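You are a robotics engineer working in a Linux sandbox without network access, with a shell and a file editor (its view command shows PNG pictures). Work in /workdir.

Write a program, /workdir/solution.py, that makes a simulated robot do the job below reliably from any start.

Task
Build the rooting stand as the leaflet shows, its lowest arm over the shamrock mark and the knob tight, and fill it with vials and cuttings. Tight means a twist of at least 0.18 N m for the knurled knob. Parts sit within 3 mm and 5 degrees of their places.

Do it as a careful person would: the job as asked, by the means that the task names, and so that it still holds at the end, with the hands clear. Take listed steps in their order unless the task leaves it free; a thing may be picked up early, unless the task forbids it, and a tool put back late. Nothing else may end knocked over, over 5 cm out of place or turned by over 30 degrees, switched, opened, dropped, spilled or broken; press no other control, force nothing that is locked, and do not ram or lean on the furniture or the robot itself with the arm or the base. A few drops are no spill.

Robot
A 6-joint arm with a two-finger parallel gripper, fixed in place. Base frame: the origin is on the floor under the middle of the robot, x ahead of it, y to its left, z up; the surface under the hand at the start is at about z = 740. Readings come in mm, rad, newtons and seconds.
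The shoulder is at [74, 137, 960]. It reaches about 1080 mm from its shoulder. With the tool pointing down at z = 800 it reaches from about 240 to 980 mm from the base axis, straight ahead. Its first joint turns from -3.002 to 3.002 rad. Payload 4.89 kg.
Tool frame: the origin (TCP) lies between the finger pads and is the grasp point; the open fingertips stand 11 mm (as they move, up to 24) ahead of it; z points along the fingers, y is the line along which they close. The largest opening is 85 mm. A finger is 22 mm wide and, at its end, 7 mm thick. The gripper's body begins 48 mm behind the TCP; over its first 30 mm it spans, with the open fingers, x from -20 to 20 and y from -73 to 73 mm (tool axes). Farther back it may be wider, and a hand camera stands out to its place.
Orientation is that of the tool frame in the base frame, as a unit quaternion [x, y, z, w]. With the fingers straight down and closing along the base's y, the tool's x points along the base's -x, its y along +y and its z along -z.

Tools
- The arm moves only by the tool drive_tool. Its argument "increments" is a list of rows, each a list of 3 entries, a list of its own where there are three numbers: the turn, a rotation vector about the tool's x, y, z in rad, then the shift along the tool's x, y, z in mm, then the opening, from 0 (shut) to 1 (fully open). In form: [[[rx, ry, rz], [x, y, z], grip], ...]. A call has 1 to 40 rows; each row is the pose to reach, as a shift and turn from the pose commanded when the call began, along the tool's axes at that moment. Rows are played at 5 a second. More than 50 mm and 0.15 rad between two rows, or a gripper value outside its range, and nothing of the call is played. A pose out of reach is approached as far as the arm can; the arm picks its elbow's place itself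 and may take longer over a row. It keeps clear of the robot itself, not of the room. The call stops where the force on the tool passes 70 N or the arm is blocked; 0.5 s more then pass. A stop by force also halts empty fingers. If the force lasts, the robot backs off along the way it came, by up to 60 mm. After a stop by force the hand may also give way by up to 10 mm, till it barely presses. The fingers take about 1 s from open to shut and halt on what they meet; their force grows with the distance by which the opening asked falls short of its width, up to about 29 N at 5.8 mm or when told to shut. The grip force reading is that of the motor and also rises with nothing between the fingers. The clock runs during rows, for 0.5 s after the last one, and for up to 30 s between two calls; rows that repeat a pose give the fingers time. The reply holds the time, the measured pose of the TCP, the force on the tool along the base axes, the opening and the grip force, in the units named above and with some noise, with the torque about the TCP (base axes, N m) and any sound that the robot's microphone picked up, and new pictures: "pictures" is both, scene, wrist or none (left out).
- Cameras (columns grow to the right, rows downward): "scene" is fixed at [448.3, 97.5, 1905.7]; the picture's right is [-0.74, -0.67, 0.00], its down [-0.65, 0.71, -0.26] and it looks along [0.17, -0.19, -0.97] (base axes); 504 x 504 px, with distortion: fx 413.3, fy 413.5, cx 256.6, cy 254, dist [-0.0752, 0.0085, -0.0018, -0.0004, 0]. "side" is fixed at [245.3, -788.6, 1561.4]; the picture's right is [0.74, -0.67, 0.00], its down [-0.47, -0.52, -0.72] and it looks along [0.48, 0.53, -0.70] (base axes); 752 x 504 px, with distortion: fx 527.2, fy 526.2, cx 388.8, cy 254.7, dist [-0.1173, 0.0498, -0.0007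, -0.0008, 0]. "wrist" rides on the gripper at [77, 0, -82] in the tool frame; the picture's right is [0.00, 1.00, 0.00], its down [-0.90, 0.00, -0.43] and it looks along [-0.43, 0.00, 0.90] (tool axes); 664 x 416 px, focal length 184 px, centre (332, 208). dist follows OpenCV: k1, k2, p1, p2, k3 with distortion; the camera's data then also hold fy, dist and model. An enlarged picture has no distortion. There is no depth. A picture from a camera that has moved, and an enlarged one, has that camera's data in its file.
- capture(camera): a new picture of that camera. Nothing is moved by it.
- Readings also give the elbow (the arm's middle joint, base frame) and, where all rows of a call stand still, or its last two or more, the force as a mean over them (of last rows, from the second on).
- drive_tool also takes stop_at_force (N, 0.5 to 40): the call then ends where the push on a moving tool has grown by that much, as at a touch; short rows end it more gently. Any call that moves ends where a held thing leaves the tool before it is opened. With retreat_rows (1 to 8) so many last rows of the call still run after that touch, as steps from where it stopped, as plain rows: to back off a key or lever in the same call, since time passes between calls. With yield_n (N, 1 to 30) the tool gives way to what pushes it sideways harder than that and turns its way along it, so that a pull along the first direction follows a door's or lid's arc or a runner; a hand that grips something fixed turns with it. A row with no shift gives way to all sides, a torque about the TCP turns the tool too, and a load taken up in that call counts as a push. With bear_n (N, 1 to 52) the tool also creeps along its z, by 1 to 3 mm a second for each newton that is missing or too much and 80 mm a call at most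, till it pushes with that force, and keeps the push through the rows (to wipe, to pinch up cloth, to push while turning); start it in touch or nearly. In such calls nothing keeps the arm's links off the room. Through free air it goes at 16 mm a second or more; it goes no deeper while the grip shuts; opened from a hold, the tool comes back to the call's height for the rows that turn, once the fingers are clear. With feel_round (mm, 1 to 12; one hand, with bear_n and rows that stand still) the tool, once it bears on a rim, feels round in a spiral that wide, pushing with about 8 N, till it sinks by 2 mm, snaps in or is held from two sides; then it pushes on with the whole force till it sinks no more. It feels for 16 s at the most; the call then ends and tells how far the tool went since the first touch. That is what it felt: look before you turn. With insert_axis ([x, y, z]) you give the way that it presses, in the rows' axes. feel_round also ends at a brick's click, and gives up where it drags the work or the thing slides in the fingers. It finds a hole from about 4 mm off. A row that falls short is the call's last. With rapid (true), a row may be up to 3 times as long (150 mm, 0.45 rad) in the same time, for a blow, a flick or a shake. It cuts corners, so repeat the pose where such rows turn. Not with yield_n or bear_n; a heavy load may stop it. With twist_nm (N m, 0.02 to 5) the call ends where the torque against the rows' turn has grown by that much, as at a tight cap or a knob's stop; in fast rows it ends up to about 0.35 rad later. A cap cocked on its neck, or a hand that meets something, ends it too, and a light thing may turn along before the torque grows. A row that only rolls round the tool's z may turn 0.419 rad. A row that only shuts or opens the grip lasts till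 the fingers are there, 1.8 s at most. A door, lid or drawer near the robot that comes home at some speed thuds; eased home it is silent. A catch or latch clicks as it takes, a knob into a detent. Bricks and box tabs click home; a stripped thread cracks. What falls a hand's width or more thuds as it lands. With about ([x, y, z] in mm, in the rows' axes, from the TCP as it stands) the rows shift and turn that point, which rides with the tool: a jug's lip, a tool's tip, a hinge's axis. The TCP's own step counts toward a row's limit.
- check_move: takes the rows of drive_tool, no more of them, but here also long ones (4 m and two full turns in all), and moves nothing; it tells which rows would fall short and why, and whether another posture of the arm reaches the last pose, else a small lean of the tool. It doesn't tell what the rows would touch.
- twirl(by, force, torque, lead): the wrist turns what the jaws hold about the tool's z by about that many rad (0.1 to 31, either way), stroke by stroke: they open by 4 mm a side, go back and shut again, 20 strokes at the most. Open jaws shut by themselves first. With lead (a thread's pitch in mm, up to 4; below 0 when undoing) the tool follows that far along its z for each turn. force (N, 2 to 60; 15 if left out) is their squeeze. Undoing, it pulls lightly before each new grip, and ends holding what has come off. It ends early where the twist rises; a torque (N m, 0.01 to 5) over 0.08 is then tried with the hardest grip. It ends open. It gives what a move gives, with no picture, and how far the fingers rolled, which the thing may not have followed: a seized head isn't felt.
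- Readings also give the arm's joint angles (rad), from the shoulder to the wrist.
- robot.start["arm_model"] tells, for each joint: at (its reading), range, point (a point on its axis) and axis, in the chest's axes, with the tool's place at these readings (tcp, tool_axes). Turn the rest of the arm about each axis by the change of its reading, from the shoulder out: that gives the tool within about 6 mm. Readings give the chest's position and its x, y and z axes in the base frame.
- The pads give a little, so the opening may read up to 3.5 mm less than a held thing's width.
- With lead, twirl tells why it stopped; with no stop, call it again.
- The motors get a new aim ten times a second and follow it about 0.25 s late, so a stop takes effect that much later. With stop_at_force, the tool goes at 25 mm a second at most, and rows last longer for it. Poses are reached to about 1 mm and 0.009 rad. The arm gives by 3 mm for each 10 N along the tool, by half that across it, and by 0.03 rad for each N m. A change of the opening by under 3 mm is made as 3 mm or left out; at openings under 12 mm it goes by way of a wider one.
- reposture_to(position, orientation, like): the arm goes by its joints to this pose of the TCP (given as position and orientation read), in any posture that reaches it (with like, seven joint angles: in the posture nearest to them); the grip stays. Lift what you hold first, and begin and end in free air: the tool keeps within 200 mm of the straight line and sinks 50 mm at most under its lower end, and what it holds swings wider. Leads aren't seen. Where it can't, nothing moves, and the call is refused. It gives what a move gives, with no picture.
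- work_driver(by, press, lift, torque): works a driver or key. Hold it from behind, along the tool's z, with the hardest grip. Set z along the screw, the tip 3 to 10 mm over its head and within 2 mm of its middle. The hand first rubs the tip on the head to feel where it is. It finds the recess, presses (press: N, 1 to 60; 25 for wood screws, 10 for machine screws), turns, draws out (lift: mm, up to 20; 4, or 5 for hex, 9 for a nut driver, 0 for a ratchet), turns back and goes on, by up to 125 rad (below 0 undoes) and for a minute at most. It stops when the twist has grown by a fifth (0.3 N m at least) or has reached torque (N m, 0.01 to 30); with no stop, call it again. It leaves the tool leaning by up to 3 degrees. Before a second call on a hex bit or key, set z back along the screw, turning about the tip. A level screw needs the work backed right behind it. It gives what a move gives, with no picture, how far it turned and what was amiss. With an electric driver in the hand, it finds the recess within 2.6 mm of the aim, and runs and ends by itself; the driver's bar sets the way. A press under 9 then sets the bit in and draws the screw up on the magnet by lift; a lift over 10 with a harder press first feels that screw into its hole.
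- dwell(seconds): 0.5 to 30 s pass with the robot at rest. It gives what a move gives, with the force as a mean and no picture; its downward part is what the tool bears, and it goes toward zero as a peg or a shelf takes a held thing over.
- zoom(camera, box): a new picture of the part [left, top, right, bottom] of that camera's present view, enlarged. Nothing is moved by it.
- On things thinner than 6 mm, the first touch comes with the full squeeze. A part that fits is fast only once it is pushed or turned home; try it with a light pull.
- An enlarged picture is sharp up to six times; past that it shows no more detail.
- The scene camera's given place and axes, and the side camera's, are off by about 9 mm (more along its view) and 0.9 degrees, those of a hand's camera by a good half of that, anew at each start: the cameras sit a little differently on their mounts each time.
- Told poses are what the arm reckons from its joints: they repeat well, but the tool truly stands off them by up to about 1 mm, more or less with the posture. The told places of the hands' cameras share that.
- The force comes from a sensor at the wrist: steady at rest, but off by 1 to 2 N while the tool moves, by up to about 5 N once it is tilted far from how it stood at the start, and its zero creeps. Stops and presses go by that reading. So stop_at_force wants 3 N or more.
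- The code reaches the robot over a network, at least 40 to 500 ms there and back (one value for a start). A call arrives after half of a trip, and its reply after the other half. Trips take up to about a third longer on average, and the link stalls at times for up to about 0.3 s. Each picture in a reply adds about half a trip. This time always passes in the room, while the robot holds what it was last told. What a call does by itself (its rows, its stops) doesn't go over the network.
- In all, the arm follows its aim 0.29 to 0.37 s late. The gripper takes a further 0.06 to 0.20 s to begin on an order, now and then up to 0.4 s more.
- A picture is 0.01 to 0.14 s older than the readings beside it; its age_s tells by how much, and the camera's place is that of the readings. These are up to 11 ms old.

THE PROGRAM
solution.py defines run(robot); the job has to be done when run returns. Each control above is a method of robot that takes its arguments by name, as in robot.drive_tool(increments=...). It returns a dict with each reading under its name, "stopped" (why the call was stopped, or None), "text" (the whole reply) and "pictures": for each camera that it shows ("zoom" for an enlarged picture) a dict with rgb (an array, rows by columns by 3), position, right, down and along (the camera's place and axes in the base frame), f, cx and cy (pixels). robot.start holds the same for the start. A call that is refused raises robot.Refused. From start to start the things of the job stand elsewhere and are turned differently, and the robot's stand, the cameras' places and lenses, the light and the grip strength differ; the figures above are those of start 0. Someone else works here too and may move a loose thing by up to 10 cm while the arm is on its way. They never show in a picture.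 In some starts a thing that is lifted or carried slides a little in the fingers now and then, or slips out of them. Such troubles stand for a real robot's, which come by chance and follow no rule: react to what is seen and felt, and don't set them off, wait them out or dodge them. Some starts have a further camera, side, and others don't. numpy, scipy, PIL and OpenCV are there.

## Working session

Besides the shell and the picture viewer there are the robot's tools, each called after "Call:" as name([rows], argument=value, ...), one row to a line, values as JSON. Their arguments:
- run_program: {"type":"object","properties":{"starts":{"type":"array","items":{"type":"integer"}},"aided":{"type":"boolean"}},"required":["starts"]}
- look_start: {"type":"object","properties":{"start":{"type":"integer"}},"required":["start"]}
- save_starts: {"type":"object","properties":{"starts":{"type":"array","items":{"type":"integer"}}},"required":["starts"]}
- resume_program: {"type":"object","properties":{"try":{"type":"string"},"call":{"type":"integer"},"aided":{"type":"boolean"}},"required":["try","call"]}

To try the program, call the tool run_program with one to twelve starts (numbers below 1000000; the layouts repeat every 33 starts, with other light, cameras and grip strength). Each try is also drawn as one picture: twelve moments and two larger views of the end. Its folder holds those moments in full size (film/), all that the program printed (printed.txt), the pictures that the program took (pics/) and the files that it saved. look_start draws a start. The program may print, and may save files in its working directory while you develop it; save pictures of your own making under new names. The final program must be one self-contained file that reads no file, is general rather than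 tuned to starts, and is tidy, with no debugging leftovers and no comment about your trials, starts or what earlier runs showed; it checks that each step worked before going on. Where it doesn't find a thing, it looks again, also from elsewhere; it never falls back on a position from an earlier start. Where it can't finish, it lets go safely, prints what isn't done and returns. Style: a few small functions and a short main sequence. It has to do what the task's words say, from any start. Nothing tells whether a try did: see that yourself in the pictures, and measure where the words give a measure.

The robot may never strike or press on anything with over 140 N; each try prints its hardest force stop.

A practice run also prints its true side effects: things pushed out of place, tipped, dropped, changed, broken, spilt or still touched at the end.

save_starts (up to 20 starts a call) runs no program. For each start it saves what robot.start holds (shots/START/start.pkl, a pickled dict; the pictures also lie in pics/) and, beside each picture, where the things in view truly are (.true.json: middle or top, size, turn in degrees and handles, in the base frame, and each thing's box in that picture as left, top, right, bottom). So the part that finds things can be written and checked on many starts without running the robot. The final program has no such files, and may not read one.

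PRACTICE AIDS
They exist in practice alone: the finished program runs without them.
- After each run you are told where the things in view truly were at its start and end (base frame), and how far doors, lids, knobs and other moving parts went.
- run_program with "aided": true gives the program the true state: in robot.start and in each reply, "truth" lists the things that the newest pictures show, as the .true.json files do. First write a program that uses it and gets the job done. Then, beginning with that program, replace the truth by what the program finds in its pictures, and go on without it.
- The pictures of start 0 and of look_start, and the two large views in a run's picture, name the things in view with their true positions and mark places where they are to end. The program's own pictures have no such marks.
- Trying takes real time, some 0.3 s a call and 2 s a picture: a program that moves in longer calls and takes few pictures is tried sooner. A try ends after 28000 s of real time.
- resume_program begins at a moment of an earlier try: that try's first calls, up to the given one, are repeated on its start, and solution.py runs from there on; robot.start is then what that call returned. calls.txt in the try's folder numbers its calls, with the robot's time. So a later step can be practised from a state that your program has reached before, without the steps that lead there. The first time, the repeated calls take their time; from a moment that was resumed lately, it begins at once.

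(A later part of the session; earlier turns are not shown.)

Call:
run_program(starts=[13,9,8,5,6,7,10,11,14,16,17,18])

```text
start 13: the program ran to its end; ended at 1257 s after 553 calls; force stops 0; side effects: none; picture: runs/034_start13/film.png
truly, at the start (base frame, mm): marble foot middle [388.0, 520.0, 838.0], turned -51.0 degrees; foot collar middle [372.0, 356.0, 746.0], turned -41.0 degrees; long sleeve middle [473.0, 632.0, 760.0], turned -48.0 degrees; oak arm middle [200.0, 546.0, 746.0], turned -134.0 degrees; spacer ring middle [296.0, 684.0, 748.0], turned 12.0 degrees; oak arm middle [59.0, 733.0, 746.0], turned -48.0 degrees; spacer ring middle [359.0, 904.0, 748.0], turned 41.0 degrees; oak arm middle [168.0, 757.0, 746.0], turned -23.0 degrees; spacer ring middle [307.0, 801.0, 748.0], turned -149.0 degrees; oak arm middle [208.0, 870.0, 746.0], turned 143.0 degrees; top washer middle [429.0, 669.0, 744.0], turned -89.0 degrees; blue vial middle [386.0, 271.0, 776.0], turned 44.0 degrees; spider plantlet middle [490.0, 215.0, 753.0], turned 5.0 degrees; blue vial middle [688.0, 455.0, 776.0], turned -29.0 degrees; purple cutting middle [804.0, 587.0, 757.0], turned 172.0 degrees; blue vial middle [353.0, 228.0, 776.0], turned -47.0 degrees
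truly, at the end (base frame, mm): marble foot middle [388.0, 520.0, 838.0], turned -51.0 degrees; foot collar middle [389.0, 520.0, 772.0], turned -51.0 degrees; long sleeve middle [388.0, 519.0, 798.0], turned -38.0 degrees; oak arm middle [359.0, 497.0, 824.0], turned -142.0 degrees; spacer ring middle [389.0, 521.0, 838.0], turned 36.0 degrees; oak arm middle [411.0, 491.0, 852.0], turned -51.0 degrees; spacer ring middle [388.0, 520.0, 894.0], turned 31.0 degrees; oak arm middle [417.0, 544.0, 880.0], turned 39.0 degrees; spacer ring middle [388.0, 521.0, 866.0], turned -163.0 degrees; oak arm middle [365.0, 549.0, 908.0], turned 128.0 degrees; top washer middle [388.0, 520.0, 918.0], turned -107.0 degrees; blue vial middle [329.0, 475.0, 806.0], turned 148.0 degrees; spider plantlet middle [331.0, 477.0, 858.0], turned -101.0 degrees; blue vial middle [435.0, 462.0, 834.0], turned -73.0 degrees; purple cutting middle [338.0, 579.0, 942.0], turned 166.0 degrees; blue vial middle [342.0, 579.0, 890.0], turned -46.0 degrees
twist 0.28 6
The stand is built and filled.

start 9: the program ran to its end; ended at 1681 s after 607 calls; force stops 0; side effects: none; picture: runs/034_start9/film.png
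truly, at the start (base frame, mm): marble foot middle [376.0, 613.0, 838.0], turned -49.0 degrees; foot collar middle [144.0, 711.0, 746.0], turned 94.0 degrees; long sleeve middle [511.0, 557.0, 760.0], turned -128.0 degrees; oak arm middle [95.0, 873.0, 746.0], turned -105.0 degrees; spacer ring middle [302.0, 861.0, 748.0], turned 42.0 degrees; oak arm middle [-37.0, 665.0, 746.0], turned -157.0 degrees; spacer ring middle [88.0, 662.0, 748.0], turned -44.0 degrees; oak arm middle [148.0, 583.0, 746.0], turned -136.0 degrees; spacer ring middle [495.0, 672.0, 748.0], turned 38.0 degrees; oak arm middle [214.0, 960.0, 746.0], turned -20.0 degrees; top washer middle [266.0, 670.0, 744.0], turned 50.0 degrees; blue vial middle [387.0, 335.0, 776.0], turned 60.0 degrees; spider plantlet middle [164.0, 404.0, 757.0], turned -120.0 degrees; blue vial middle [373.0, 234.0, 776.0], turned 170.0 degrees; purple cutting middle [623.0, 248.0, 757.0], turned 78.0 degrees; blue vial middle [392.0, 772.0, 776.0], turned -72.0 degrees
truly, at the end (base frame, mm): marble foot middle [376.0, 613.0, 838.0], turned -49.0 degrees; foot collar middle [376.0, 612.0, 772.0], turned 95.0 degrees; long sleeve middle [375.0, 612.0, 798.0], turned -119.0 degrees; oak arm middle [404.0, 637.0, 880.0], turned 41.0 degrees; spacer ring middle [375.0, 613.0, 894.0], turned 32.0 degrees; oak arm middle [347.0, 588.0, 824.0], turned -139.0 degrees; spacer ring middle [375.0, 613.0, 866.0], turned -54.0 degrees; oak arm middle [400.0, 585.0, 852.0], turned -49.0 degrees; spacer ring middle [376.0, 613.0, 838.0], turned 32.0 degrees; oak arm middle [351.0, 641.0, 908.0], turned 131.0 degrees; top washer middle [375.0, 613.0, 918.0], turned 32.0 degrees; blue vial middle [320.0, 565.0, 806.0],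 turned 110.0 degrees; spider plantlet middle [434.0, 659.0, 914.0], turned 164.0 degrees; blue vial middle [327.0, 669.0, 890.0], turned 126.0 degrees; purple cutting middle [423.0, 556.0, 886.0], turned -132.0 degrees; blue vial middle [425.0, 557.0, 834.0], turned -72.0 degrees
1 sleeve things are not where they were
twist 0.31 6
14 vial it slipped out
17 spider things are not where they were
The stand is built and filled.

start 8: the program ran to its end; ended at 1448 s after 617 calls; force stops 0; side effects: none; picture: runs/034_start8/film.png
truly, at the start (base frame, mm): marble foot middle [592.0, 187.0, 838.0], turned -91.0 degrees; foot collar middle [722.0, 244.0, 746.0], turned -50.0 degrees; long sleeve middle [808.0, 548.0, 760.0], turned -154.0 degrees; oak arm middle [348.0, 417.0, 746.0], turned 146.0 degrees; spacer ring middle [562.0, 635.0, 748.0], turned -11.0 degrees; oak arm middle [669.0, 366.0, 746.0], turned -164.0 degrees; spacer ring middle [498.0, 329.0, 748.0], turned -78.0 degrees; oak arm middle [479.0, 452.0, 746.0], turned -1.0 degrees; spacer ring middle [579.0, 476.0, 748.0], turned -177.0 degrees; oak arm middle [678.0, 522.0, 746.0], turned 82.0 degrees; top washer middle [680.0, 693.0, 744.0], turned 112.0 degrees; blue vial middle [772.0, 4.0, 776.0], turned 45.0 degrees; spider plantlet middle [477.0, 186.0, 754.0], turned -70.0 degrees; blue vial middle [625.0, -260.0, 776.0], turned -149.0 degrees; purple cutting middle [674.0, -298.0, 753.0], turned 118.0 degrees; blue vial middle [415.0, -39.0, 776.0], turned -31.0 degrees
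truly, at the end (base frame, mm): marble foot middle [592.0, 187.0, 838.0], turned -91.0 degrees; foot collar middle [592.0, 187.0, 772.0], turned -83.0 degrees; long sleeve middle [592.0, 186.0, 798.0], turned -65.0 degrees; oak arm middle [593.0, 224.0, 908.0], turned 88.0 degrees; spacer ring middle [592.0, 187.0, 866.0], turned -15.0 degrees; oak arm middle [592.0, 150.0, 852.0], turned -91.0 degrees; spacer ring middle [593.0, 187.0, 838.0], turned -92.0 degrees; oak arm middle [555.0, 188.0, 824.0], turned 179.0 degrees; spacer ring middle [591.0, 187.0, 894.0], turned 161.0 degrees; oak arm middle [629.0, 186.0, 880.0], turned -1.0 degrees; top washer middle [592.0, 187.0, 918.0], turned -179.0 degrees; blue vial middle [667.0, 185.0, 862.0], turned 12.0 degrees; spider plantlet middle [665.0, 187.0, 914.0], turned -1.0 degrees; blue vial middle [591.0, 113.0, 834.0], turned 153.0 degrees; purple cutting middle [593.0, 115.0, 886.0], turned 37.0 degrees; blue vial middle [594.0, 262.0, 890.0], turned -32.0 degrees
1 sleeve things are not where they were
twist 0.27 7
18 purple things are not where they were
The stand is built and filled.

start 5: the program ran to its end; ended at 1483 s after 648 calls; force stops 0; side effects: none; picture: runs/034_start5/film.png
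truly, at the start (base frame, mm): marble foot middle [357.0, 612.0, 838.0], turned -45.0 degrees; foot collar middle [461.0, 680.0, 746.0], turned 76.0 degrees; long sleeve middle [117.0, 665.0, 760.0], turned -66.0 degrees; oak arm middle [-131.0, 773.0, 746.0], turned 147.0 degrees; spacer ring middle [263.0, 452.0, 748.0], turned 3.0 degrees; oak arm middle [23.0, 764.0, 746.0], turned -112.0 degrees; spacer ring middle [-54.0, 857.0, 748.0], turned 167.0 degrees; oak arm middle [126.0, 911.0, 746.0], turned -101.0 degrees; spacer ring middle [150.0, 520.0, 748.0], turned 54.0 degrees; oak arm middle [211.0, 978.0, 746.0], turned -57.0 degrees; top washer middle [276.0, 863.0, 744.0], turned -150.0 degrees; blue vial middle [726.0, 623.0, 776.0], turned -96.0 degrees; spider plantlet middle [489.0, 643.0, 755.0], turned -6.0 degrees; blue vial middle [329.0, 392.0, 776.0], turned 5.0 degrees; purple cutting middle [405.0, 490.0, 757.0], turned -69.0 degrees; blue vial middle [353.0, 456.0, 776.0], turned -176.0 degrees
truly, at the end (base frame, mm): marble foot middle [357.0, 612.0, 838.0], turned -45.0 degrees; foot collar middle [358.0, 612.0, 772.0], turned 0.0 degrees; long sleeve middle [358.0, 612.0, 798.0], turned -60.0 degrees; oak arm middle [331.0, 585.0, 824.0], turned -135.0 degrees; spacer ring middle [357.0, 612.0, 894.0], turned 12.0 degrees; oak arm middle [384.0, 585.0, 852.0], turned -45.0 degrees; spacer ring middle [358.0, 612.0, 838.0], turned -173.0 degrees; oak arm middle [383.0, 638.0, 880.0], turned 45.0 degrees; spacer ring middle [357.0, 612.0, 866.0], turned 39.0 degrees; oak arm middle [331.0, 638.0, 908.0], turned 134.0 degrees; top washer middle [357.0, 611.0, 918.0], turned -130.0 degrees; blue vial middle [304.0, 665.0, 890.0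], turned -96.0 degrees; spider plantlet middle [412.0, 662.0, 914.0], turned 167.0 degrees; blue vial middle [410.0, 664.0, 862.0], turned 5.0 degrees; purple cutting middle [411.0, 557.0, 886.0], turned -54.0 degrees; blue vial middle [410.0, 559.0, 834.0], turned 141.0 degrees
0 collar it did not go home
twist 0.3 6
15 spider things are not where they were
The stand is built and filled.

start 6: the program ran to its end; ended at 1288 s after 520 calls; force stops 0; side effects: none; picture: runs/034_start6/film.png
truly, at the start (base frame, mm): marble foot middle [675.0, 276.0, 838.0], turned -89.0 degrees; foot collar middle [587.0, 112.0, 746.0], turned 84.0 degrees; long sleeve middle [843.0, 602.0, 760.0], turned 17.0 degrees; oak arm middle [544.0, 637.0, 746.0], turned -166.0 degrees; spacer ring middle [319.0, 404.0, 748.0], turned 102.0 degrees; oak arm middle [626.0, 406.0, 746.0], turned 158.0 degrees; spacer ring middle [744.0, 403.0, 748.0], turned -29.0 degrees; oak arm middle [664.0, 561.0, 746.0], turned 61.0 degrees; spacer ring middle [901.0, 529.0, 748.0], turned 146.0 degrees; oak arm middle [512.0, 350.0, 746.0], turned 112.0 degrees; top washer middle [521.0, 526.0, 744.0], turned 12.0 degrees; blue vial middle [436.0, 258.0, 776.0], turned 5.0 degrees; spider plantlet middle [293.0, -148.0, 754.0], turned 108.0 degrees; blue vial middle [582.0, 21.0, 776.0], turned -154.0 degrees; purple cutting middle [759.0, 188.0, 757.0], turned -170.0 degrees; blue vial middle [872.0, -53.0, 776.0], turned -81.0 degrees
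truly, at the end (base frame, mm): marble foot middle [675.0, 276.0, 838.0], turned -89.0 degrees; foot collar middle [676.0, 276.0, 772.0], turned -12.0 degrees; long sleeve middle [675.0, 276.0, 798.0], turned 70.0 degrees; oak arm middle [676.0, 238.0, 852.0], turned -89.0 degrees; spacer ring middle [676.0, 276.0, 838.0], turned 121.0 degrees; oak arm middle [713.0, 277.0, 880.0], turned 1.0 degrees; spacer ring middle [675.0, 276.0, 866.0], turned -57.0 degrees; oak arm middle [674.0, 313.0, 908.0], turned 91.0 degrees; spacer ring middle [675.0, 276.0, 894.0], turned 140.0 degrees; oak arm middle [638.0, 275.0, 824.0], turned -179.0 degrees; top washer middle [675.0, 275.0, 918.0], turned -9.0 degrees; blue vial middle [673.0, 350.0, 890.0], turned -23.0 degrees; spider plantlet middle [748.0, 281.0, 914.0], turned -23.0 degrees; blue vial middle [749.0, 278.0, 862.0], turned -130.0 degrees; purple cutting middle [670.0, 352.0, 942.0], turned 142.0 degrees; blue vial middle [601.0, 275.0, 806.0], turned -128.0 degrees
9 washer things are not where they were
twist 0.31 6
The stand is built and filled.

start 7: the program ran to its end; ended at 1661 s after 667 calls; force stops 0; side effects: none; picture: runs/034_start7/film.png
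truly, at the start (base frame, mm): marble foot middle [310.0, 432.0, 838.0], turned -74.0 degrees; foot collar middle [473.0, 651.0, 746.0], turned 151.0 degrees; long sleeve middle [73.0, 591.0, 760.0], turned 179.0 degrees; oak arm middle [40.0, 729.0, 746.0], turned 137.0 degrees; spacer ring middle [528.0, 612.0, 748.0], turned -177.0 degrees; oak arm middle [213.0, 684.0, 746.0], turned -8.0 degrees; spacer ring middle [333.0, 882.0, 748.0], turned 75.0 degrees; oak arm middle [371.0, 786.0, 746.0], turned -61.0 degrees; spacer ring middle [327.0, 650.0, 748.0], turned -101.0 degrees; oak arm middle [189.0, 926.0, 746.0], turned -92.0 degrees; top washer middle [385.0, 570.0, 744.0], turned -106.0 degrees; blue vial middle [481.0, 487.0, 776.0], turned -49.0 degrees; spider plantlet middle [890.0, 257.0, 753.0], turned -126.0 degrees; blue vial middle [473.0, 210.0, 776.0], turned -106.0 degrees; purple cutting middle [484.0, 408.0, 757.0], turned 160.0 degrees; blue vial middle [548.0, 501.0, 776.0], turned 149.0 degrees
truly, at the end (base frame, mm): marble foot middle [310.0, 432.0, 838.0], turned -75.0 degrees; foot collar middle [311.0, 433.0, 772.0], turned 161.0 degrees; long sleeve middle [310.0, 432.0, 798.0], turned -163.0 degrees; oak arm middle [320.0, 396.0, 852.0], turned -74.0 degrees; spacer ring middle [311.0, 432.0, 894.0], turned -171.0 degrees; oak arm middle [274.0, 423.0, 824.0], turned -165.0 degrees; spacer ring middle [311.0, 432.0, 838.0], turned -24.0 degrees; oak arm middle [346.0, 443.0, 880.0], turned 15.0 degrees; spacer ring middle [310.0, 433.0, 866.0], turned -89.0 degrees; oak arm middle [300.0, 469.0, 908.0], turned 105.0 degrees; top washer middle [310.0, 432.0, 918.0], turned -109.0 degrees; blue vial middle [383.0, 452.0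, 862.0], turned -110.0 degrees; spider plantlet middle [383.0, 450.0, 914.0], turned 144.0 degrees; blue vial middle [238.0, 413.0, 806.0], turned 57.0 degrees; purple cutting middle [288.0, 506.0, 942.0], turned 162.0 degrees; blue vial middle [291.0, 506.0, 890.0], turned 155.0 degrees
4 arm it did not go home
4 arm it did not go home
4 arm things are not where they were
4 arm it slipped out
4 arm it did not go home
twist 0.26 4
18 purple it did not go home
18 purple the fingers are empty
The stand is built and filled.

start 10: the program ran to its end; ended at 1463 s after 579 calls; force stops 0; side effects: none; picture: runs/034_start10/film.png
truly, at the start (base frame, mm): marble foot middle [673.0, -147.0, 838.0], turned -74.0 degrees; foot collar middle [513.0, -21.0, 746.0], turned 85.0 degrees; long sleeve middle [749.0, 243.0, 760.0], turned -19.0 degrees; oak arm middle [773.0, 81.0, 746.0], turned -104.0 degrees; spacer ring middle [842.0, 145.0, 748.0], turned 125.0 degrees; oak arm middle [567.0, 197.0, 746.0], turned 126.0 degrees; spacer ring middle [583.0, 371.0, 748.0], turned -73.0 degrees; oak arm middle [833.0, 264.0, 746.0], turned 128.0 degrees; spacer ring middle [752.0, 310.0, 748.0], turned 73.0 degrees; oak arm middle [578.0, 59.0, 746.0], turned 167.0 degrees; top washer middle [498.0, -149.0, 744.0], turned 86.0 degrees; blue vial middle [803.0, -192.0, 776.0], turned 106.0 degrees; spider plantlet middle [390.0, -498.0, 753.0], turned 42.0 degrees; blue vial middle [765.0, -576.0, 776.0], turned 72.0 degrees; purple cutting middle [925.0, -543.0, 757.0], turned 11.0 degrees; blue vial middle [432.0, -433.0, 776.0], turned -120.0 degrees
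truly, at the end (base frame, mm): marble foot middle [673.0, -147.0, 838.0], turned -74.0 degrees; foot collar middle [673.0, -147.0, 772.0], turned 91.0 degrees; long sleeve middle [673.0, -147.0, 798.0], turned -31.0 degrees; oak arm middle [709.0, -136.0, 880.0], turned 15.0 degrees; spacer ring middle [672.0, -147.0, 894.0], turned 106.0 degrees; oak arm middle [637.0, -156.0, 824.0], turned -164.0 degrees; spacer ring middle [673.0, -146.0, 866.0], turned -77.0 degrees; oak arm middle [683.0, -182.0, 852.0], turned -75.0 degrees; spacer ring middle [673.0, -147.0, 838.0], turned 53.0 degrees; oak arm middle [664.0, -110.0, 908.0], turned 104.0 degrees; top washer middle [673.0, -146.0, 918.0], turned 83.0 degrees; blue vial middle [654.0, -74.0, 890.0], turned 118.0 degrees; spider plantlet middle [602.0, -164.0, 858.0], turned -57.0 degrees; blue vial middle [602.0, -167.0, 806.0], turned 147.0 degrees; purple cutting middle [656.0, -73.0, 942.0], turned 11.0 degrees; blue vial middle [694.0, -218.0, 834.0], turned -146.0 degrees
6 arm it slipped out
9 washer it slipped out
twist 0.25 17
The stand is built and filled.

start 11: the program ran to its end; ended at 1391 s after 596 calls; force stops 0; side effects: none; picture: runs/034_start11/film.png
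truly, at the start (base frame, mm): marble foot middle [352.0, 667.0, 838.0], turned 147.0 degrees; foot collar middle [-39.0, 589.0, 746.0], turned 16.0 degrees; long sleeve middle [174.0, 543.0, 760.0], turned -55.0 degrees; oak arm middle [-57.0, 767.0, 746.0], turned -48.0 degrees; spacer ring middle [267.0, 505.0, 748.0], turned 65.0 degrees; oak arm middle [116.0, 659.0, 746.0], turned -64.0 degrees; spacer ring middle [287.0, 559.0, 748.0], turned 121.0 degrees; oak arm middle [24.0, 927.0, 746.0], turned 44.0 degrees; spacer ring middle [126.0, 775.0, 748.0], turned -129.0 degrees; oak arm middle [231.0, 929.0, 746.0], turned -155.0 degrees; top washer middle [164.0, 864.0, 744.0], turned 59.0 degrees; blue vial middle [700.0, 323.0, 776.0], turned 90.0 degrees; spider plantlet middle [260.0, 460.0, 756.0], turned -88.0 degrees; blue vial middle [438.0, 506.0, 776.0], turned 117.0 degrees; purple cutting middle [670.0, 270.0, 753.0], turned -58.0 degrees; blue vial middle [253.0, 291.0, 776.0], turned -90.0 degrees
truly, at the end (base frame, mm): marble foot middle [352.0, 667.0, 838.0], turned 147.0 degrees; foot collar middle [352.0, 668.0, 772.0], turned -73.0 degrees; long sleeve middle [352.0, 668.0, 798.0], turned -169.0 degrees; oak arm middle [330.0, 636.0, 880.0], turned -125.0 degrees; spacer ring middle [351.0, 668.0, 838.0], turned 76.0 degrees; oak arm middle [372.0, 699.0, 824.0], turned 57.0 degrees; spacer ring middle [352.0, 667.0, 894.0], turned 121.0 degrees; oak arm middle [320.0, 688.0, 852.0], turned 147.0 degrees; spacer ring middle [352.0, 668.0, 866.0], turned -120.0 degrees; oak arm middle [383.0, 647.0, 908.0], turned -34.0 degrees; top washer middle [351.0, 668.0, 918.0], turned 39.0 degrees; blue vial middle [392.0, 731.0, 806.0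], turned 98.0 degrees; spider plantlet middle [389.0, 731.0, 858.0], turned 42.0 degrees; blue vial middle [288.0, 709.0, 834.0], turned 149.0 degrees; purple cutting middle [291.0, 708.0, 886.0], turned -15.0 degrees; blue vial middle [414.0, 626.0, 890.0], turned -82.0 degrees
0 collar it slipped out
2 arm it slipped out
twist 0.26 6
15 spider the fingers are empty
The stand is built and filled.

start 14: the program ran to its end; ended at 1351 s after 597 calls; force stops 0; side effects: none; picture: runs/034_start14/film.png
truly, at the start (base frame, mm): marble foot middle [735.0, -323.0, 838.0], turned -126.0 degrees; foot collar middle [648.0, -157.0, 746.0], turned -54.0 degrees; long sleeve middle [903.0, 105.0, 760.0], turned -61.0 degrees; oak arm middle [736.0, -76.0, 746.0], turned -122.0 degrees; spacer ring middle [916.0, -214.0, 748.0], turned -149.0 degrees; oak arm middle [870.0, 6.0, 746.0], turned 122.0 degrees; spacer ring middle [783.0, 84.0, 748.0], turned -38.0 degrees; oak arm middle [977.0, -84.0, 746.0], turned 175.0 degrees; spacer ring middle [546.0, -69.0, 748.0], turned -67.0 degrees; oak arm middle [1087.0, -296.0, 746.0], turned -45.0 degrees; top washer middle [799.0, -196.0, 744.0], turned 180.0 degrees; blue vial middle [573.0, -565.0, 776.0], turned -146.0 degrees; spider plantlet middle [435.0, -418.0, 773.0], turned 62.0 degrees; blue vial middle [362.0, -589.0, 776.0], turned 73.0 degrees; purple cutting middle [277.0, -413.0, 757.0], turned -50.0 degrees; blue vial middle [628.0, -227.0, 776.0], turned -134.0 degrees
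truly, at the end (base frame, mm): marble foot middle [735.0, -323.0, 838.0], turned -126.0 degrees; foot collar middle [735.0, -322.0, 772.0], turned 172.0 degrees; long sleeve middle [736.0, -323.0, 798.0], turned -83.0 degrees; oak arm middle [705.0, -301.0, 824.0], turned 144.0 degrees; spacer ring middle [735.0, -322.0, 894.0], turned -163.0 degrees; oak arm middle [714.0, -353.0, 852.0], turned -126.0 degrees; spacer ring middle [736.0, -323.0, 838.0], turned -44.0 degrees; oak arm middle [766.0, -344.0, 880.0], turned -36.0 degrees; spacer ring middle [736.0, -323.0, 866.0], turned -66.0 degrees; oak arm middle [758.0, -292.0, 908.0], turned 53.0 degrees; top washer middle [736.0, -323.0, 918.0], turned 171.0 degrees; blue vial middle [780.0, -262.0, 890.0], turned -140.0 degrees; spider plantlet middle [672.0, -278.0, 858.0], turned 22.0 degrees; blue vial middle [692.0, -384.0, 834.0], turned 72.0 degrees; purple cutting middle [690.0, -383.0, 886.0], turned 152.0 degrees; blue vial middle [797.0, -366.0, 862.0], turned -102.0 degrees
6 arm things are not where they were
6 arm the grip is not free after all
6 arm things are not where they were
6 arm things are not where they were
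6 arm things are not where they were
6 arm things are not where they were
6 arm things are not where they were
twist 0.3 5
The stand is built and filled.

start 16: the program ran to its end; ended at 1358 s after 538 calls; force stops 0; side effects: none; picture: runs/034_start16/film.png
truly, at the start (base frame, mm): marble foot middle [421.0, 553.0, 838.0], turned -40.0 degrees; foot collar middle [137.0, 792.0, 746.0], turned 40.0 degrees; long sleeve middle [493.0, 663.0, 760.0], turned 108.0 degrees; oak arm middle [228.0, 979.0, 746.0], turned -83.0 degrees; spacer ring middle [263.0, 626.0, 748.0], turned -38.0 degrees; oak arm middle [62.0, 910.0, 746.0], turned 3.0 degrees; spacer ring middle [242.0, 532.0, 748.0], turned -56.0 degrees; oak arm middle [324.0, 723.0, 746.0], turned 44.0 degrees; spacer ring middle [160.0, 567.0, 748.0], turned 7.0 degrees; oak arm middle [296.0, 839.0, 746.0], turned -155.0 degrees; top washer middle [215.0, 666.0, 744.0], turned 35.0 degrees; blue vial middle [314.0, 497.0, 776.0], turned -61.0 degrees; spider plantlet middle [464.0, 291.0, 753.0], turned -51.0 degrees; blue vial middle [263.0, 360.0, 776.0], turned -92.0 degrees; purple cutting middle [731.0, 530.0, 757.0], turned -63.0 degrees; blue vial middle [728.0, 486.0, 776.0], turned -115.0 degrees
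truly, at the end (base frame, mm): marble foot middle [421.0, 553.0, 838.0], turned -40.0 degrees; foot collar middle [421.0, 552.0, 772.0], turned 123.0 degrees; long sleeve middle [421.0, 553.0, 798.0], turned 105.0 degrees; oak arm middle [445.0, 582.0, 880.0], turned 50.0 degrees; spacer ring middle [420.0, 553.0, 866.0], turned -38.0 degrees; oak arm middle [392.0, 577.0, 908.0], turned 140.0 degrees; spacer ring middle [420.0, 552.0, 894.0], turned -58.0 degrees; oak arm middle [397.0, 524.0, 824.0], turned -130.0 degrees; spacer ring middle [421.0, 553.0, 838.0], turned -1.0 degrees; oak arm middle [450.0, 529.0, 852.0], turned -40.0 degrees; top washer middle [421.0, 552.0, 918.0], turned 12.0 degrees; blue vial middle [478.0, 506.0, 834.0], turned -69.0 degrees; spider plantlet middle [374.0, 498.0, 858.0], turned -94.0 degrees; blue vial middle [468.0, 611.0, 862.0], turned -87.0 degrees; purple cutting middle [360.0, 601.0, 942.0], turned 178.0 degrees; blue vial middle [373.0, 495.0, 806.0], turned -47.0 degrees
twist 0.31 5
The stand is built and filled.

start 17: the program ran to its end; ended at 1287 s after 552 calls; force stops 0; side effects: none; picture: runs/034_start17/film.png
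truly, at the start (base frame, mm): marble foot middle [437.0, 496.0, 838.0], turned -38.0 degrees; foot collar middle [82.0, 629.0, 746.0], turned -48.0 degrees; long sleeve middle [307.0, 785.0, 760.0], turned -62.0 degrees; oak arm middle [277.0, 412.0, 746.0], turned 31.0 degrees; spacer ring middle [283.0, 661.0, 748.0], turned -145.0 degrees; oak arm middle [245.0, 521.0, 746.0], turned -148.0 degrees; spacer ring middle [311.0, 865.0, 748.0], turned 131.0 degrees; oak arm middle [202.0, 806.0, 746.0], turned 80.0 degrees; spacer ring middle [125.0, 713.0, 748.0], turned 98.0 degrees; oak arm middle [402.0, 894.0, 746.0], turned 150.0 degrees; top washer middle [342.0, 641.0, 744.0], turned 166.0 degrees; blue vial middle [488.0, 614.0, 776.0], turned 77.0 degrees; spider plantlet middle [537.0, 341.0, 756.0], turned 85.0 degrees; blue vial middle [849.0, 227.0, 776.0], turned 115.0 degrees; purple cutting middle [454.0, 94.0, 757.0], turned -33.0 degrees; blue vial middle [597.0, 403.0, 776.0], turned -111.0 degrees
truly, at the end (base frame, mm): marble foot middle [437.0, 496.0, 838.0], turned -38.0 degrees; foot collar middle [437.0, 495.0, 772.0], turned -57.0 degrees; long sleeve middle [437.0, 495.0, 798.0], turned -12.0 degrees; oak arm middle [466.0, 473.0, 852.0], turned -38.0 degrees; spacer ring middle [436.0, 496.0, 866.0], turned -132.0 degrees; oak arm middle [413.0, 467.0, 824.0], turned -128.0 degrees; spacer ring middle [437.0, 496.0, 894.0], turned 108.0 degrees; oak arm middle [460.0, 525.0, 880.0], turned 51.0 degrees; spacer ring middle [437.0, 496.0, 838.0], turned 134.0 degrees; oak arm middle [407.0, 519.0, 908.0], turned 141.0 degrees; top washer middle [437.0, 496.0, 918.0], turned 146.0 degrees; blue vial middle [378.0, 541.0, 890.0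], turned 80.0 degrees; spider plantlet middle [390.0, 434.0, 858.0], turned 119.0 degrees; blue vial middle [390.0, 437.0, 806.0], turned 148.0 degrees; purple cutting middle [375.0, 540.0, 942.0], turned -168.0 degrees; blue vial middle [496.0, 449.0, 834.0], turned -82.0 degrees
twist 0.29 8
The stand is built and filled.

start 18: the program ran to its end; ended at 1244 s after 509 calls; force stops 0; side effects: none; picture: runs/034_start18/film.png
truly, at the start (base frame, mm): marble foot middle [515.0, 567.0, 838.0], turned 44.0 degrees; foot collar middle [375.0, 361.0, 746.0], turned 75.0 degrees; long sleeve middle [345.0, 804.0, 760.0], turned -143.0 degrees; oak arm middle [277.0, 629.0, 746.0], turned 73.0 degrees; spacer ring middle [105.0, 875.0, 748.0], turned 30.0 degrees; oak arm middle [191.0, 527.0, 746.0], turned -132.0 degrees; spacer ring middle [307.0, 497.0, 748.0], turned -71.0 degrees; oak arm middle [124.0, 760.0, 746.0], turned -57.0 degrees; spacer ring middle [334.0, 562.0, 748.0], turned -134.0 degrees; oak arm middle [340.0, 949.0, 746.0], turned 77.0 degrees; top washer middle [665.0, 495.0, 744.0], turned -2.0 degrees; blue vial middle [875.0, 273.0, 776.0], turned 34.0 degrees; spider plantlet middle [693.0, 121.0, 754.0], turned 61.0 degrees; blue vial middle [392.0, 463.0, 776.0], turned -13.0 degrees; purple cutting middle [686.0, 521.0, 753.0], turned -125.0 degrees; blue vial middle [674.0, 77.0, 776.0], turned -91.0 degrees
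truly, at the end (base frame, mm): marble foot middle [515.0, 567.0, 838.0], turned 44.0 degrees; foot collar middle [515.0, 567.0, 772.0], turned 82.0 degrees; long sleeve middle [515.0, 568.0, 798.0], turned -93.0 degrees; oak arm middle [542.0, 593.0, 852.0], turned 44.0 degrees; spacer ring middle [514.0, 568.0, 838.0], turned 22.0 degrees; oak arm middle [489.0, 594.0, 880.0], turned 134.0 degrees; spacer ring middle [515.0, 568.0, 894.0], turned -58.0 degrees; oak arm middle [541.0, 540.0, 824.0], turned -46.0 degrees; spacer ring middle [514.0, 567.0, 866.0], turned -145.0 degrees; oak arm middle [487.0, 542.0, 908.0], turned -137.0 degrees; top washer middle [515.0, 568.0, 918.0], turned -18.0 degrees; blue vial middle [568.0, 514.0, 806.0], turned 93.0 degrees; spider plantlet middle [466.0, 622.0, 914.0], turned -133.0 degrees; blue vial middle [464.0, 621.0, 862.0], turned -20.0 degrees; purple cutting middle [461.0, 519.0, 942.0], turned 75.0 degrees; blue vial middle [569.0, 619.0, 834.0], turned -114.0 degrees
twist 0.33 11
The stand is built and filled.
```

```bash
cd /workdir && cp -r dev dev_034 && cp solution.py dev/solution_034.py; grep -v "view \|  play" runs/034_start14/trace.txt | awk '/STEP 6 arm 0/,/STEP 7/' | cut -c1-260; echo ------; grep -v "view \|  play" runs/034_start7/trace.txt | awk '/STEP 4 arm 0/,/STEP 5/' | cut -c1-260; echo -----; grep -h "twirl\|tighten" runs/034_start10/trace.txt | cut -c1-420
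```

```text
 780 STEP 6 arm 0
 780 choice arm [1087.0, -296.0, 746.0] cost 2.76 grip 1.80 place 0.00 tilt -45 at [-9.0, -0.0, 26.0]
 785 homing 0.83 0.82 [-0.13, 0.49, 0.01] []
 787 homing 0.58 0.18 [-0.1, 0.5, -0.02] [arm]
 790 map [[spacer [916.0, -213.0, 748.0] 0.75] [arm [1087.0, -296.0, 746.0] 0.66] [vial [1066.0, -491.0, 753.0] 0.46]]
 790 SETBACK things are not where they were
 790 STEP 6 arm 1
 790 choice arm [977.0, -84.0, 746.0] cost 4.43 grip 2.22 place 0.00 tilt 9 at [62.0, -0.0, 26.0]
 796 homing 0.90 0.90 [-0.84, -0.3, -0.07] []
 796 SETBACK the grip is not free after all
 796 STEP 6 arm 2
 796 choice arm [1087.0, -296.0, 746.0] cost 5.53 grip 1.80 place 0.00 tilt -45 at [-9.0, -0.0, 26.0]
 801 homing 0.83 0.82 [-0.1, -0.04, -0.01] []
 803 homing 0.57 0.18 [0.02, -0.17, 0.01] [arm]
 806 map [[spacer [916.0, -213.0, 748.0] 0.75] [vial [1066.0, -491.0, 753.0] 0.46] [arm [1087.0, -295.0, 746.0] 0.77] [vial [1078.0, -502.0, 776.0] 0.45]]
 806 SETBACK things are not where they were
 806 STEP 6 arm 3
 806 choice arm [1087.0, -295.0, 746.0] cost 6.74 grip 1.80 place 0.00 tilt -45 at [-9.0, -0.0, 26.0]
 809 homing 0.80 0.80 [0.04, -0.51, 0.01] []
 811 homing 0.57 0.20 [0.13, -0.59, 0.03] [arm]
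 815 map [[spacer [916.0, -213.0, 748.0] 0.75] [vial [1066.0, -491.0, 753.0] 0.46] [vial [1078.0, -502.0, 776.0] 0.45] [arm [1087.0, -295.0, 746.0] 0.73]]
 815 SETBACK things are not where they were
 815 STEP 6 arm 4
 815 choice arm [1087.0, -295.0, 746.0] cost 8.73 grip 1.80 place 0.00 tilt -45 at [-9.0, -0.0, 26.0]
 818 homing 0.80 0.80 [0.46, -0.28, -0.0] []
 821 homing 0.58 0.21 [0.65, -0.47, 0.04] []
 824 map [[spacer [916.0, -213.0, 748.0] 0.75] [vial [1066.0, -491.0, 753.0] 0.46] [vial [1078.0, -502.0, 776.0] 0.45] [arm [1087.0, -296.0, 746.0] 0.71]]
 824 SETBACK things are not where they were
 824 STEP 6 arm 5
 824 choice arm [1087.0, -296.0, 746.0] cost 10.75 grip 1.80 place 0.00 tilt -45 at [-9.0, -0.0, 26.0]
 827 homing 0.83 0.83 [0.28, 0.03, -0.0] []
 829 homing 0.57 0.18 [0.41, -0.1, 0.03] [arm]
 833 map [[spacer [916.0, -213.0, 748.0] 0.75] [vial [1066.0, -491.0, 753.0] 0.46] [vial [1078.0, -502.0, 776.0] 0.45] [arm [1087.0, -296.0, 746.0] 0.67]]
 833 SETBACK things are not where they were
 833 STEP 6 arm 6
 833 choice arm [1087.0, -296.0, 746.0] cost 13.36 grip 1.80 place 0.00 tilt -45 at [-9.0, -0.0, 26.0]
 836 homing 0.83 0.81 [0.21, 0.11, -0.01] []
 838 homing 0.58 0.18 [0.31, 0.05, -0.03] [arm]
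 842 map [[spacer [916.0, -213.0, 748.0] 0.75] [vial [1066.0, -491.0, 753.0] 0.46] [vial [1078.0, -502.0, 776.0] 0.45] [arm [1086.0, -296.0, 746.0] 0.69]]
 842 SETBACK things are not where they were
 842 STEP 6 arm 7
 842 choice arm [976.0, -84.0, 746.0] cost 13.41 grip 1.26 place inf tilt -18 at [4.0, 0.0, 27.0]
 845 homing 0.90 0.91 [0.77, 0.16, -0.06] []
 846 homing 0.87 0.83 [0.45, -0.06, -0.04] []
 855 load 0.81 0.81 [-0.41, 0.08, 1.29] [-0.01, -0.71, 0.03]
 855 put down arm [790.13, 213.5, 739.64] 0.07
 881 map [[arm [809.0, 248.0, 746.0] 0.71]]
 881 STEP 6 arm 8
 881 choice arm [809.0, 248.0, 746.0] cost 0.72 grip 0.54 place 0.01 tilt 18 at [4.0, -0.0, 27.0]
 884 homing 0.85 0.85 [-0.01, -0.71, -0.01] []
 886 homing 0.89 0.93 [0.37, -0.63, -0.17] []
 895 load 0.87 0.87 [0.25, -0.41, -0.25] [-0.05, -0.51, -0.07]
 906 stand 0.68 [-0.1, 0.38, 0.04] 0.01
 906 load 0.82 0.82 [-0.19, -0.12, -0.07] [-0.01, 0.81, -0.04]
 922 slid [0.41, -0.11, 4.63] [0.1, 1.0, -0.7]
 935 slid [0.21, -0.01, 0.33] [2.1, 2.3, 3.6]
 945 seated arm 1 0.78 [-1.35, 0.0, 1.42] [0.85, 4.07, -0.16]
 945 STEP 7 spacer 0
------
 716 STEP 4 arm 0
 716 choice arm [40.0, 729.0, 746.0] cost 0.46 grip 0.18 place 0.15 tilt 36 at [7.0, -0.0, 27.0]
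 719 homing 0.90 0.90 [-0.13, 0.37, -0.02] []
 721 homing 0.91 0.92 [0.05, 0.12, -0.02] []
 732 load 0.91 0.91 [0.22, 0.08, -0.07] [-0.1, -0.72, 0.06]
 747 stand 0.73 [-0.21, -0.27, 0.03] -0.02
 747 load 0.85 0.85 [-0.75, -0.04, 0.91] [-0.03, -1.33, -0.0]
 756 slid [-0.08, -0.34, 59.57] [-1.4, -0.4, 1.5]
 762 slid [-0.28, -0.34, 59.37] [-0.8, 0.0, 0.9]
 769 slid [-0.38, -0.44, 58.87] [-1.4, -0.7, 0.4]
 775 slid [-0.68, -0.04, 57.37] [0.0, 0.4, -0.5]
 785 slid [-0.08, -0.14, 30.87] [-0.6, -0.1, -1.1]
 798 SETBACK it did not go home
 798 STEP 4 arm 1
 804 stand 0.66 [0.21, 0.13, -0.04] 0.01
 804 load 0.86 0.86 [-0.86, -0.05, 1.3] [-0.01, -0.76, -0.03]
 814 slid [0.3, 0.22, 57.37] [0.1, 0.8, 1.1]
 821 slid [0.2, 0.32, 57.87] [0.5, 0.5, 0.3]
 826 slid [0.1, 0.42, 56.37] [-0.3, 0.9, 0.0]
 834 slid [-0.0, 0.42, 56.27] [-0.2, 0.3, -1.0]
 840 slid [-0.6, 0.12, 55.47] [0.0, -0.6, -1.4]
 874 stand moved 0.66 [310.64, 432.74, 740.04] [-0.4, -0.6, -0.04, -0.0, 0.0, -0.0]
 874 SETBACK it did not go home
 874 STEP 4 arm 2
 874 put down arm [589.94, -27.7, 740.01] 0.01
 910 map [[arm [609.0, -60.0, 746.0] 0.66]]
 910 STEP 4 arm 3
 910 choice arm [609.0, -60.0, 746.0] cost 1.01 grip 0.00 place 0.01 tilt 45 at [-9.0, 0.0, 26.0]
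 914 homing 0.94 0.93 [-0.58, -0.11, -0.02] []
 918 homing 0.47 0.00 [-0.57, -0.11, -0.03] [arm]
 936 map [[arm [678.0, -17.0, 746.0] 0.76]]
 936 SETBACK things are not where they were
 936 STEP 4 arm 4
 936 choice arm [678.0, -17.0, 746.0] cost 0.37 grip 0.18 place 0.01 tilt 36 at [-7.0, 0.0, 27.0]
 940 homing 0.94 0.94 [-0.25, 0.09, -0.03] []
 942 homing 0.95 0.95 [-0.15, 0.19, -0.13] []
 951 SETBACK it slipped out
 951 STEP 4 arm 5
 970 map [[spider [557.0, 191.0, 755.0] 0.78] [arm [676.0, -14.0, 746.0] 0.74]]
 970 STEP 4 arm 6
 970 choice arm [676.0, -14.0, 746.0] cost 1.37 grip 0.75 place 0.47 tilt 45 at [39.0, -0.0, 26.0]
 978 homing 0.94 0.93 [0.23, -0.28, -0.05] []
 980 homing 0.93 0.91 [0.27, -0.36, -0.04] []
 990 load 0.87 0.87 [0.58, -0.69, -0.46] [0.04, 0.36, -0.21]
1000 stand 0.58 [0.19, 0.22, -0.04] -0.04
1000 load 0.77 0.77 [-2.02, -0.34, 1.67] [0.17, -1.04, -0.19]
1011 slid [0.05, -0.4, 44.41] [0.3, 0.5, -0.6]
1018 slid [-0.35, -0.8, 37.21] [0.5, 0.0, -0.1]
1025 slid [0.15, -0.6, 30.11] [0.0, 0.5, 0.7]
1032 slid [0.05, -0.5, 23.01] [-1.0, -0.2, 0.4]
1039 slid [-0.15, -0.4, 22.31] [-0.7, -0.3, 0.5]
1050 SETBACK it did not go home
1050 STEP 4 arm 7
1057 stand 0.59 [-0.2, 0.21, -0.0] -0.03
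1057 load 0.93 0.93 [-1.0, -0.01, 0.89] [-0.2, 0.09, 0.14]
1071 slid [-0.12, 0.2, 0.01] [0.3, -0.9, 1.2]
1076 seated arm 1 0.88 [-0.57, -0.01, 0.9] [1.86, 2.41, 0.14]
1076 STEP 5 spacer 0
-----
1532 twirl 0]] | fingers rolled: 17.453 | strokes: 7 [-0.83, 0.85, 6.63]
1801 twirl 0]] | fingers rolled: 15.708 | strokes: 6 [-0.83, 1.35, 3.63]
1914 twirl 0]] | fingers rolled: 4.311 | strokes: 4 | stopped: the twist at the wrist rose to the torque asked for [-0.83, 1.25, 3.33]
2087 tighten [0.02 0.12 0.15 0.17 0.22 0.25 0.27 0.25 0.27 0.27 0.26 0.20 0.19 0.12 0.08 0.16 0.26] [-0.7, 0.1, 8.4] 22.90 [673.5, -146.7, 948.8]
```

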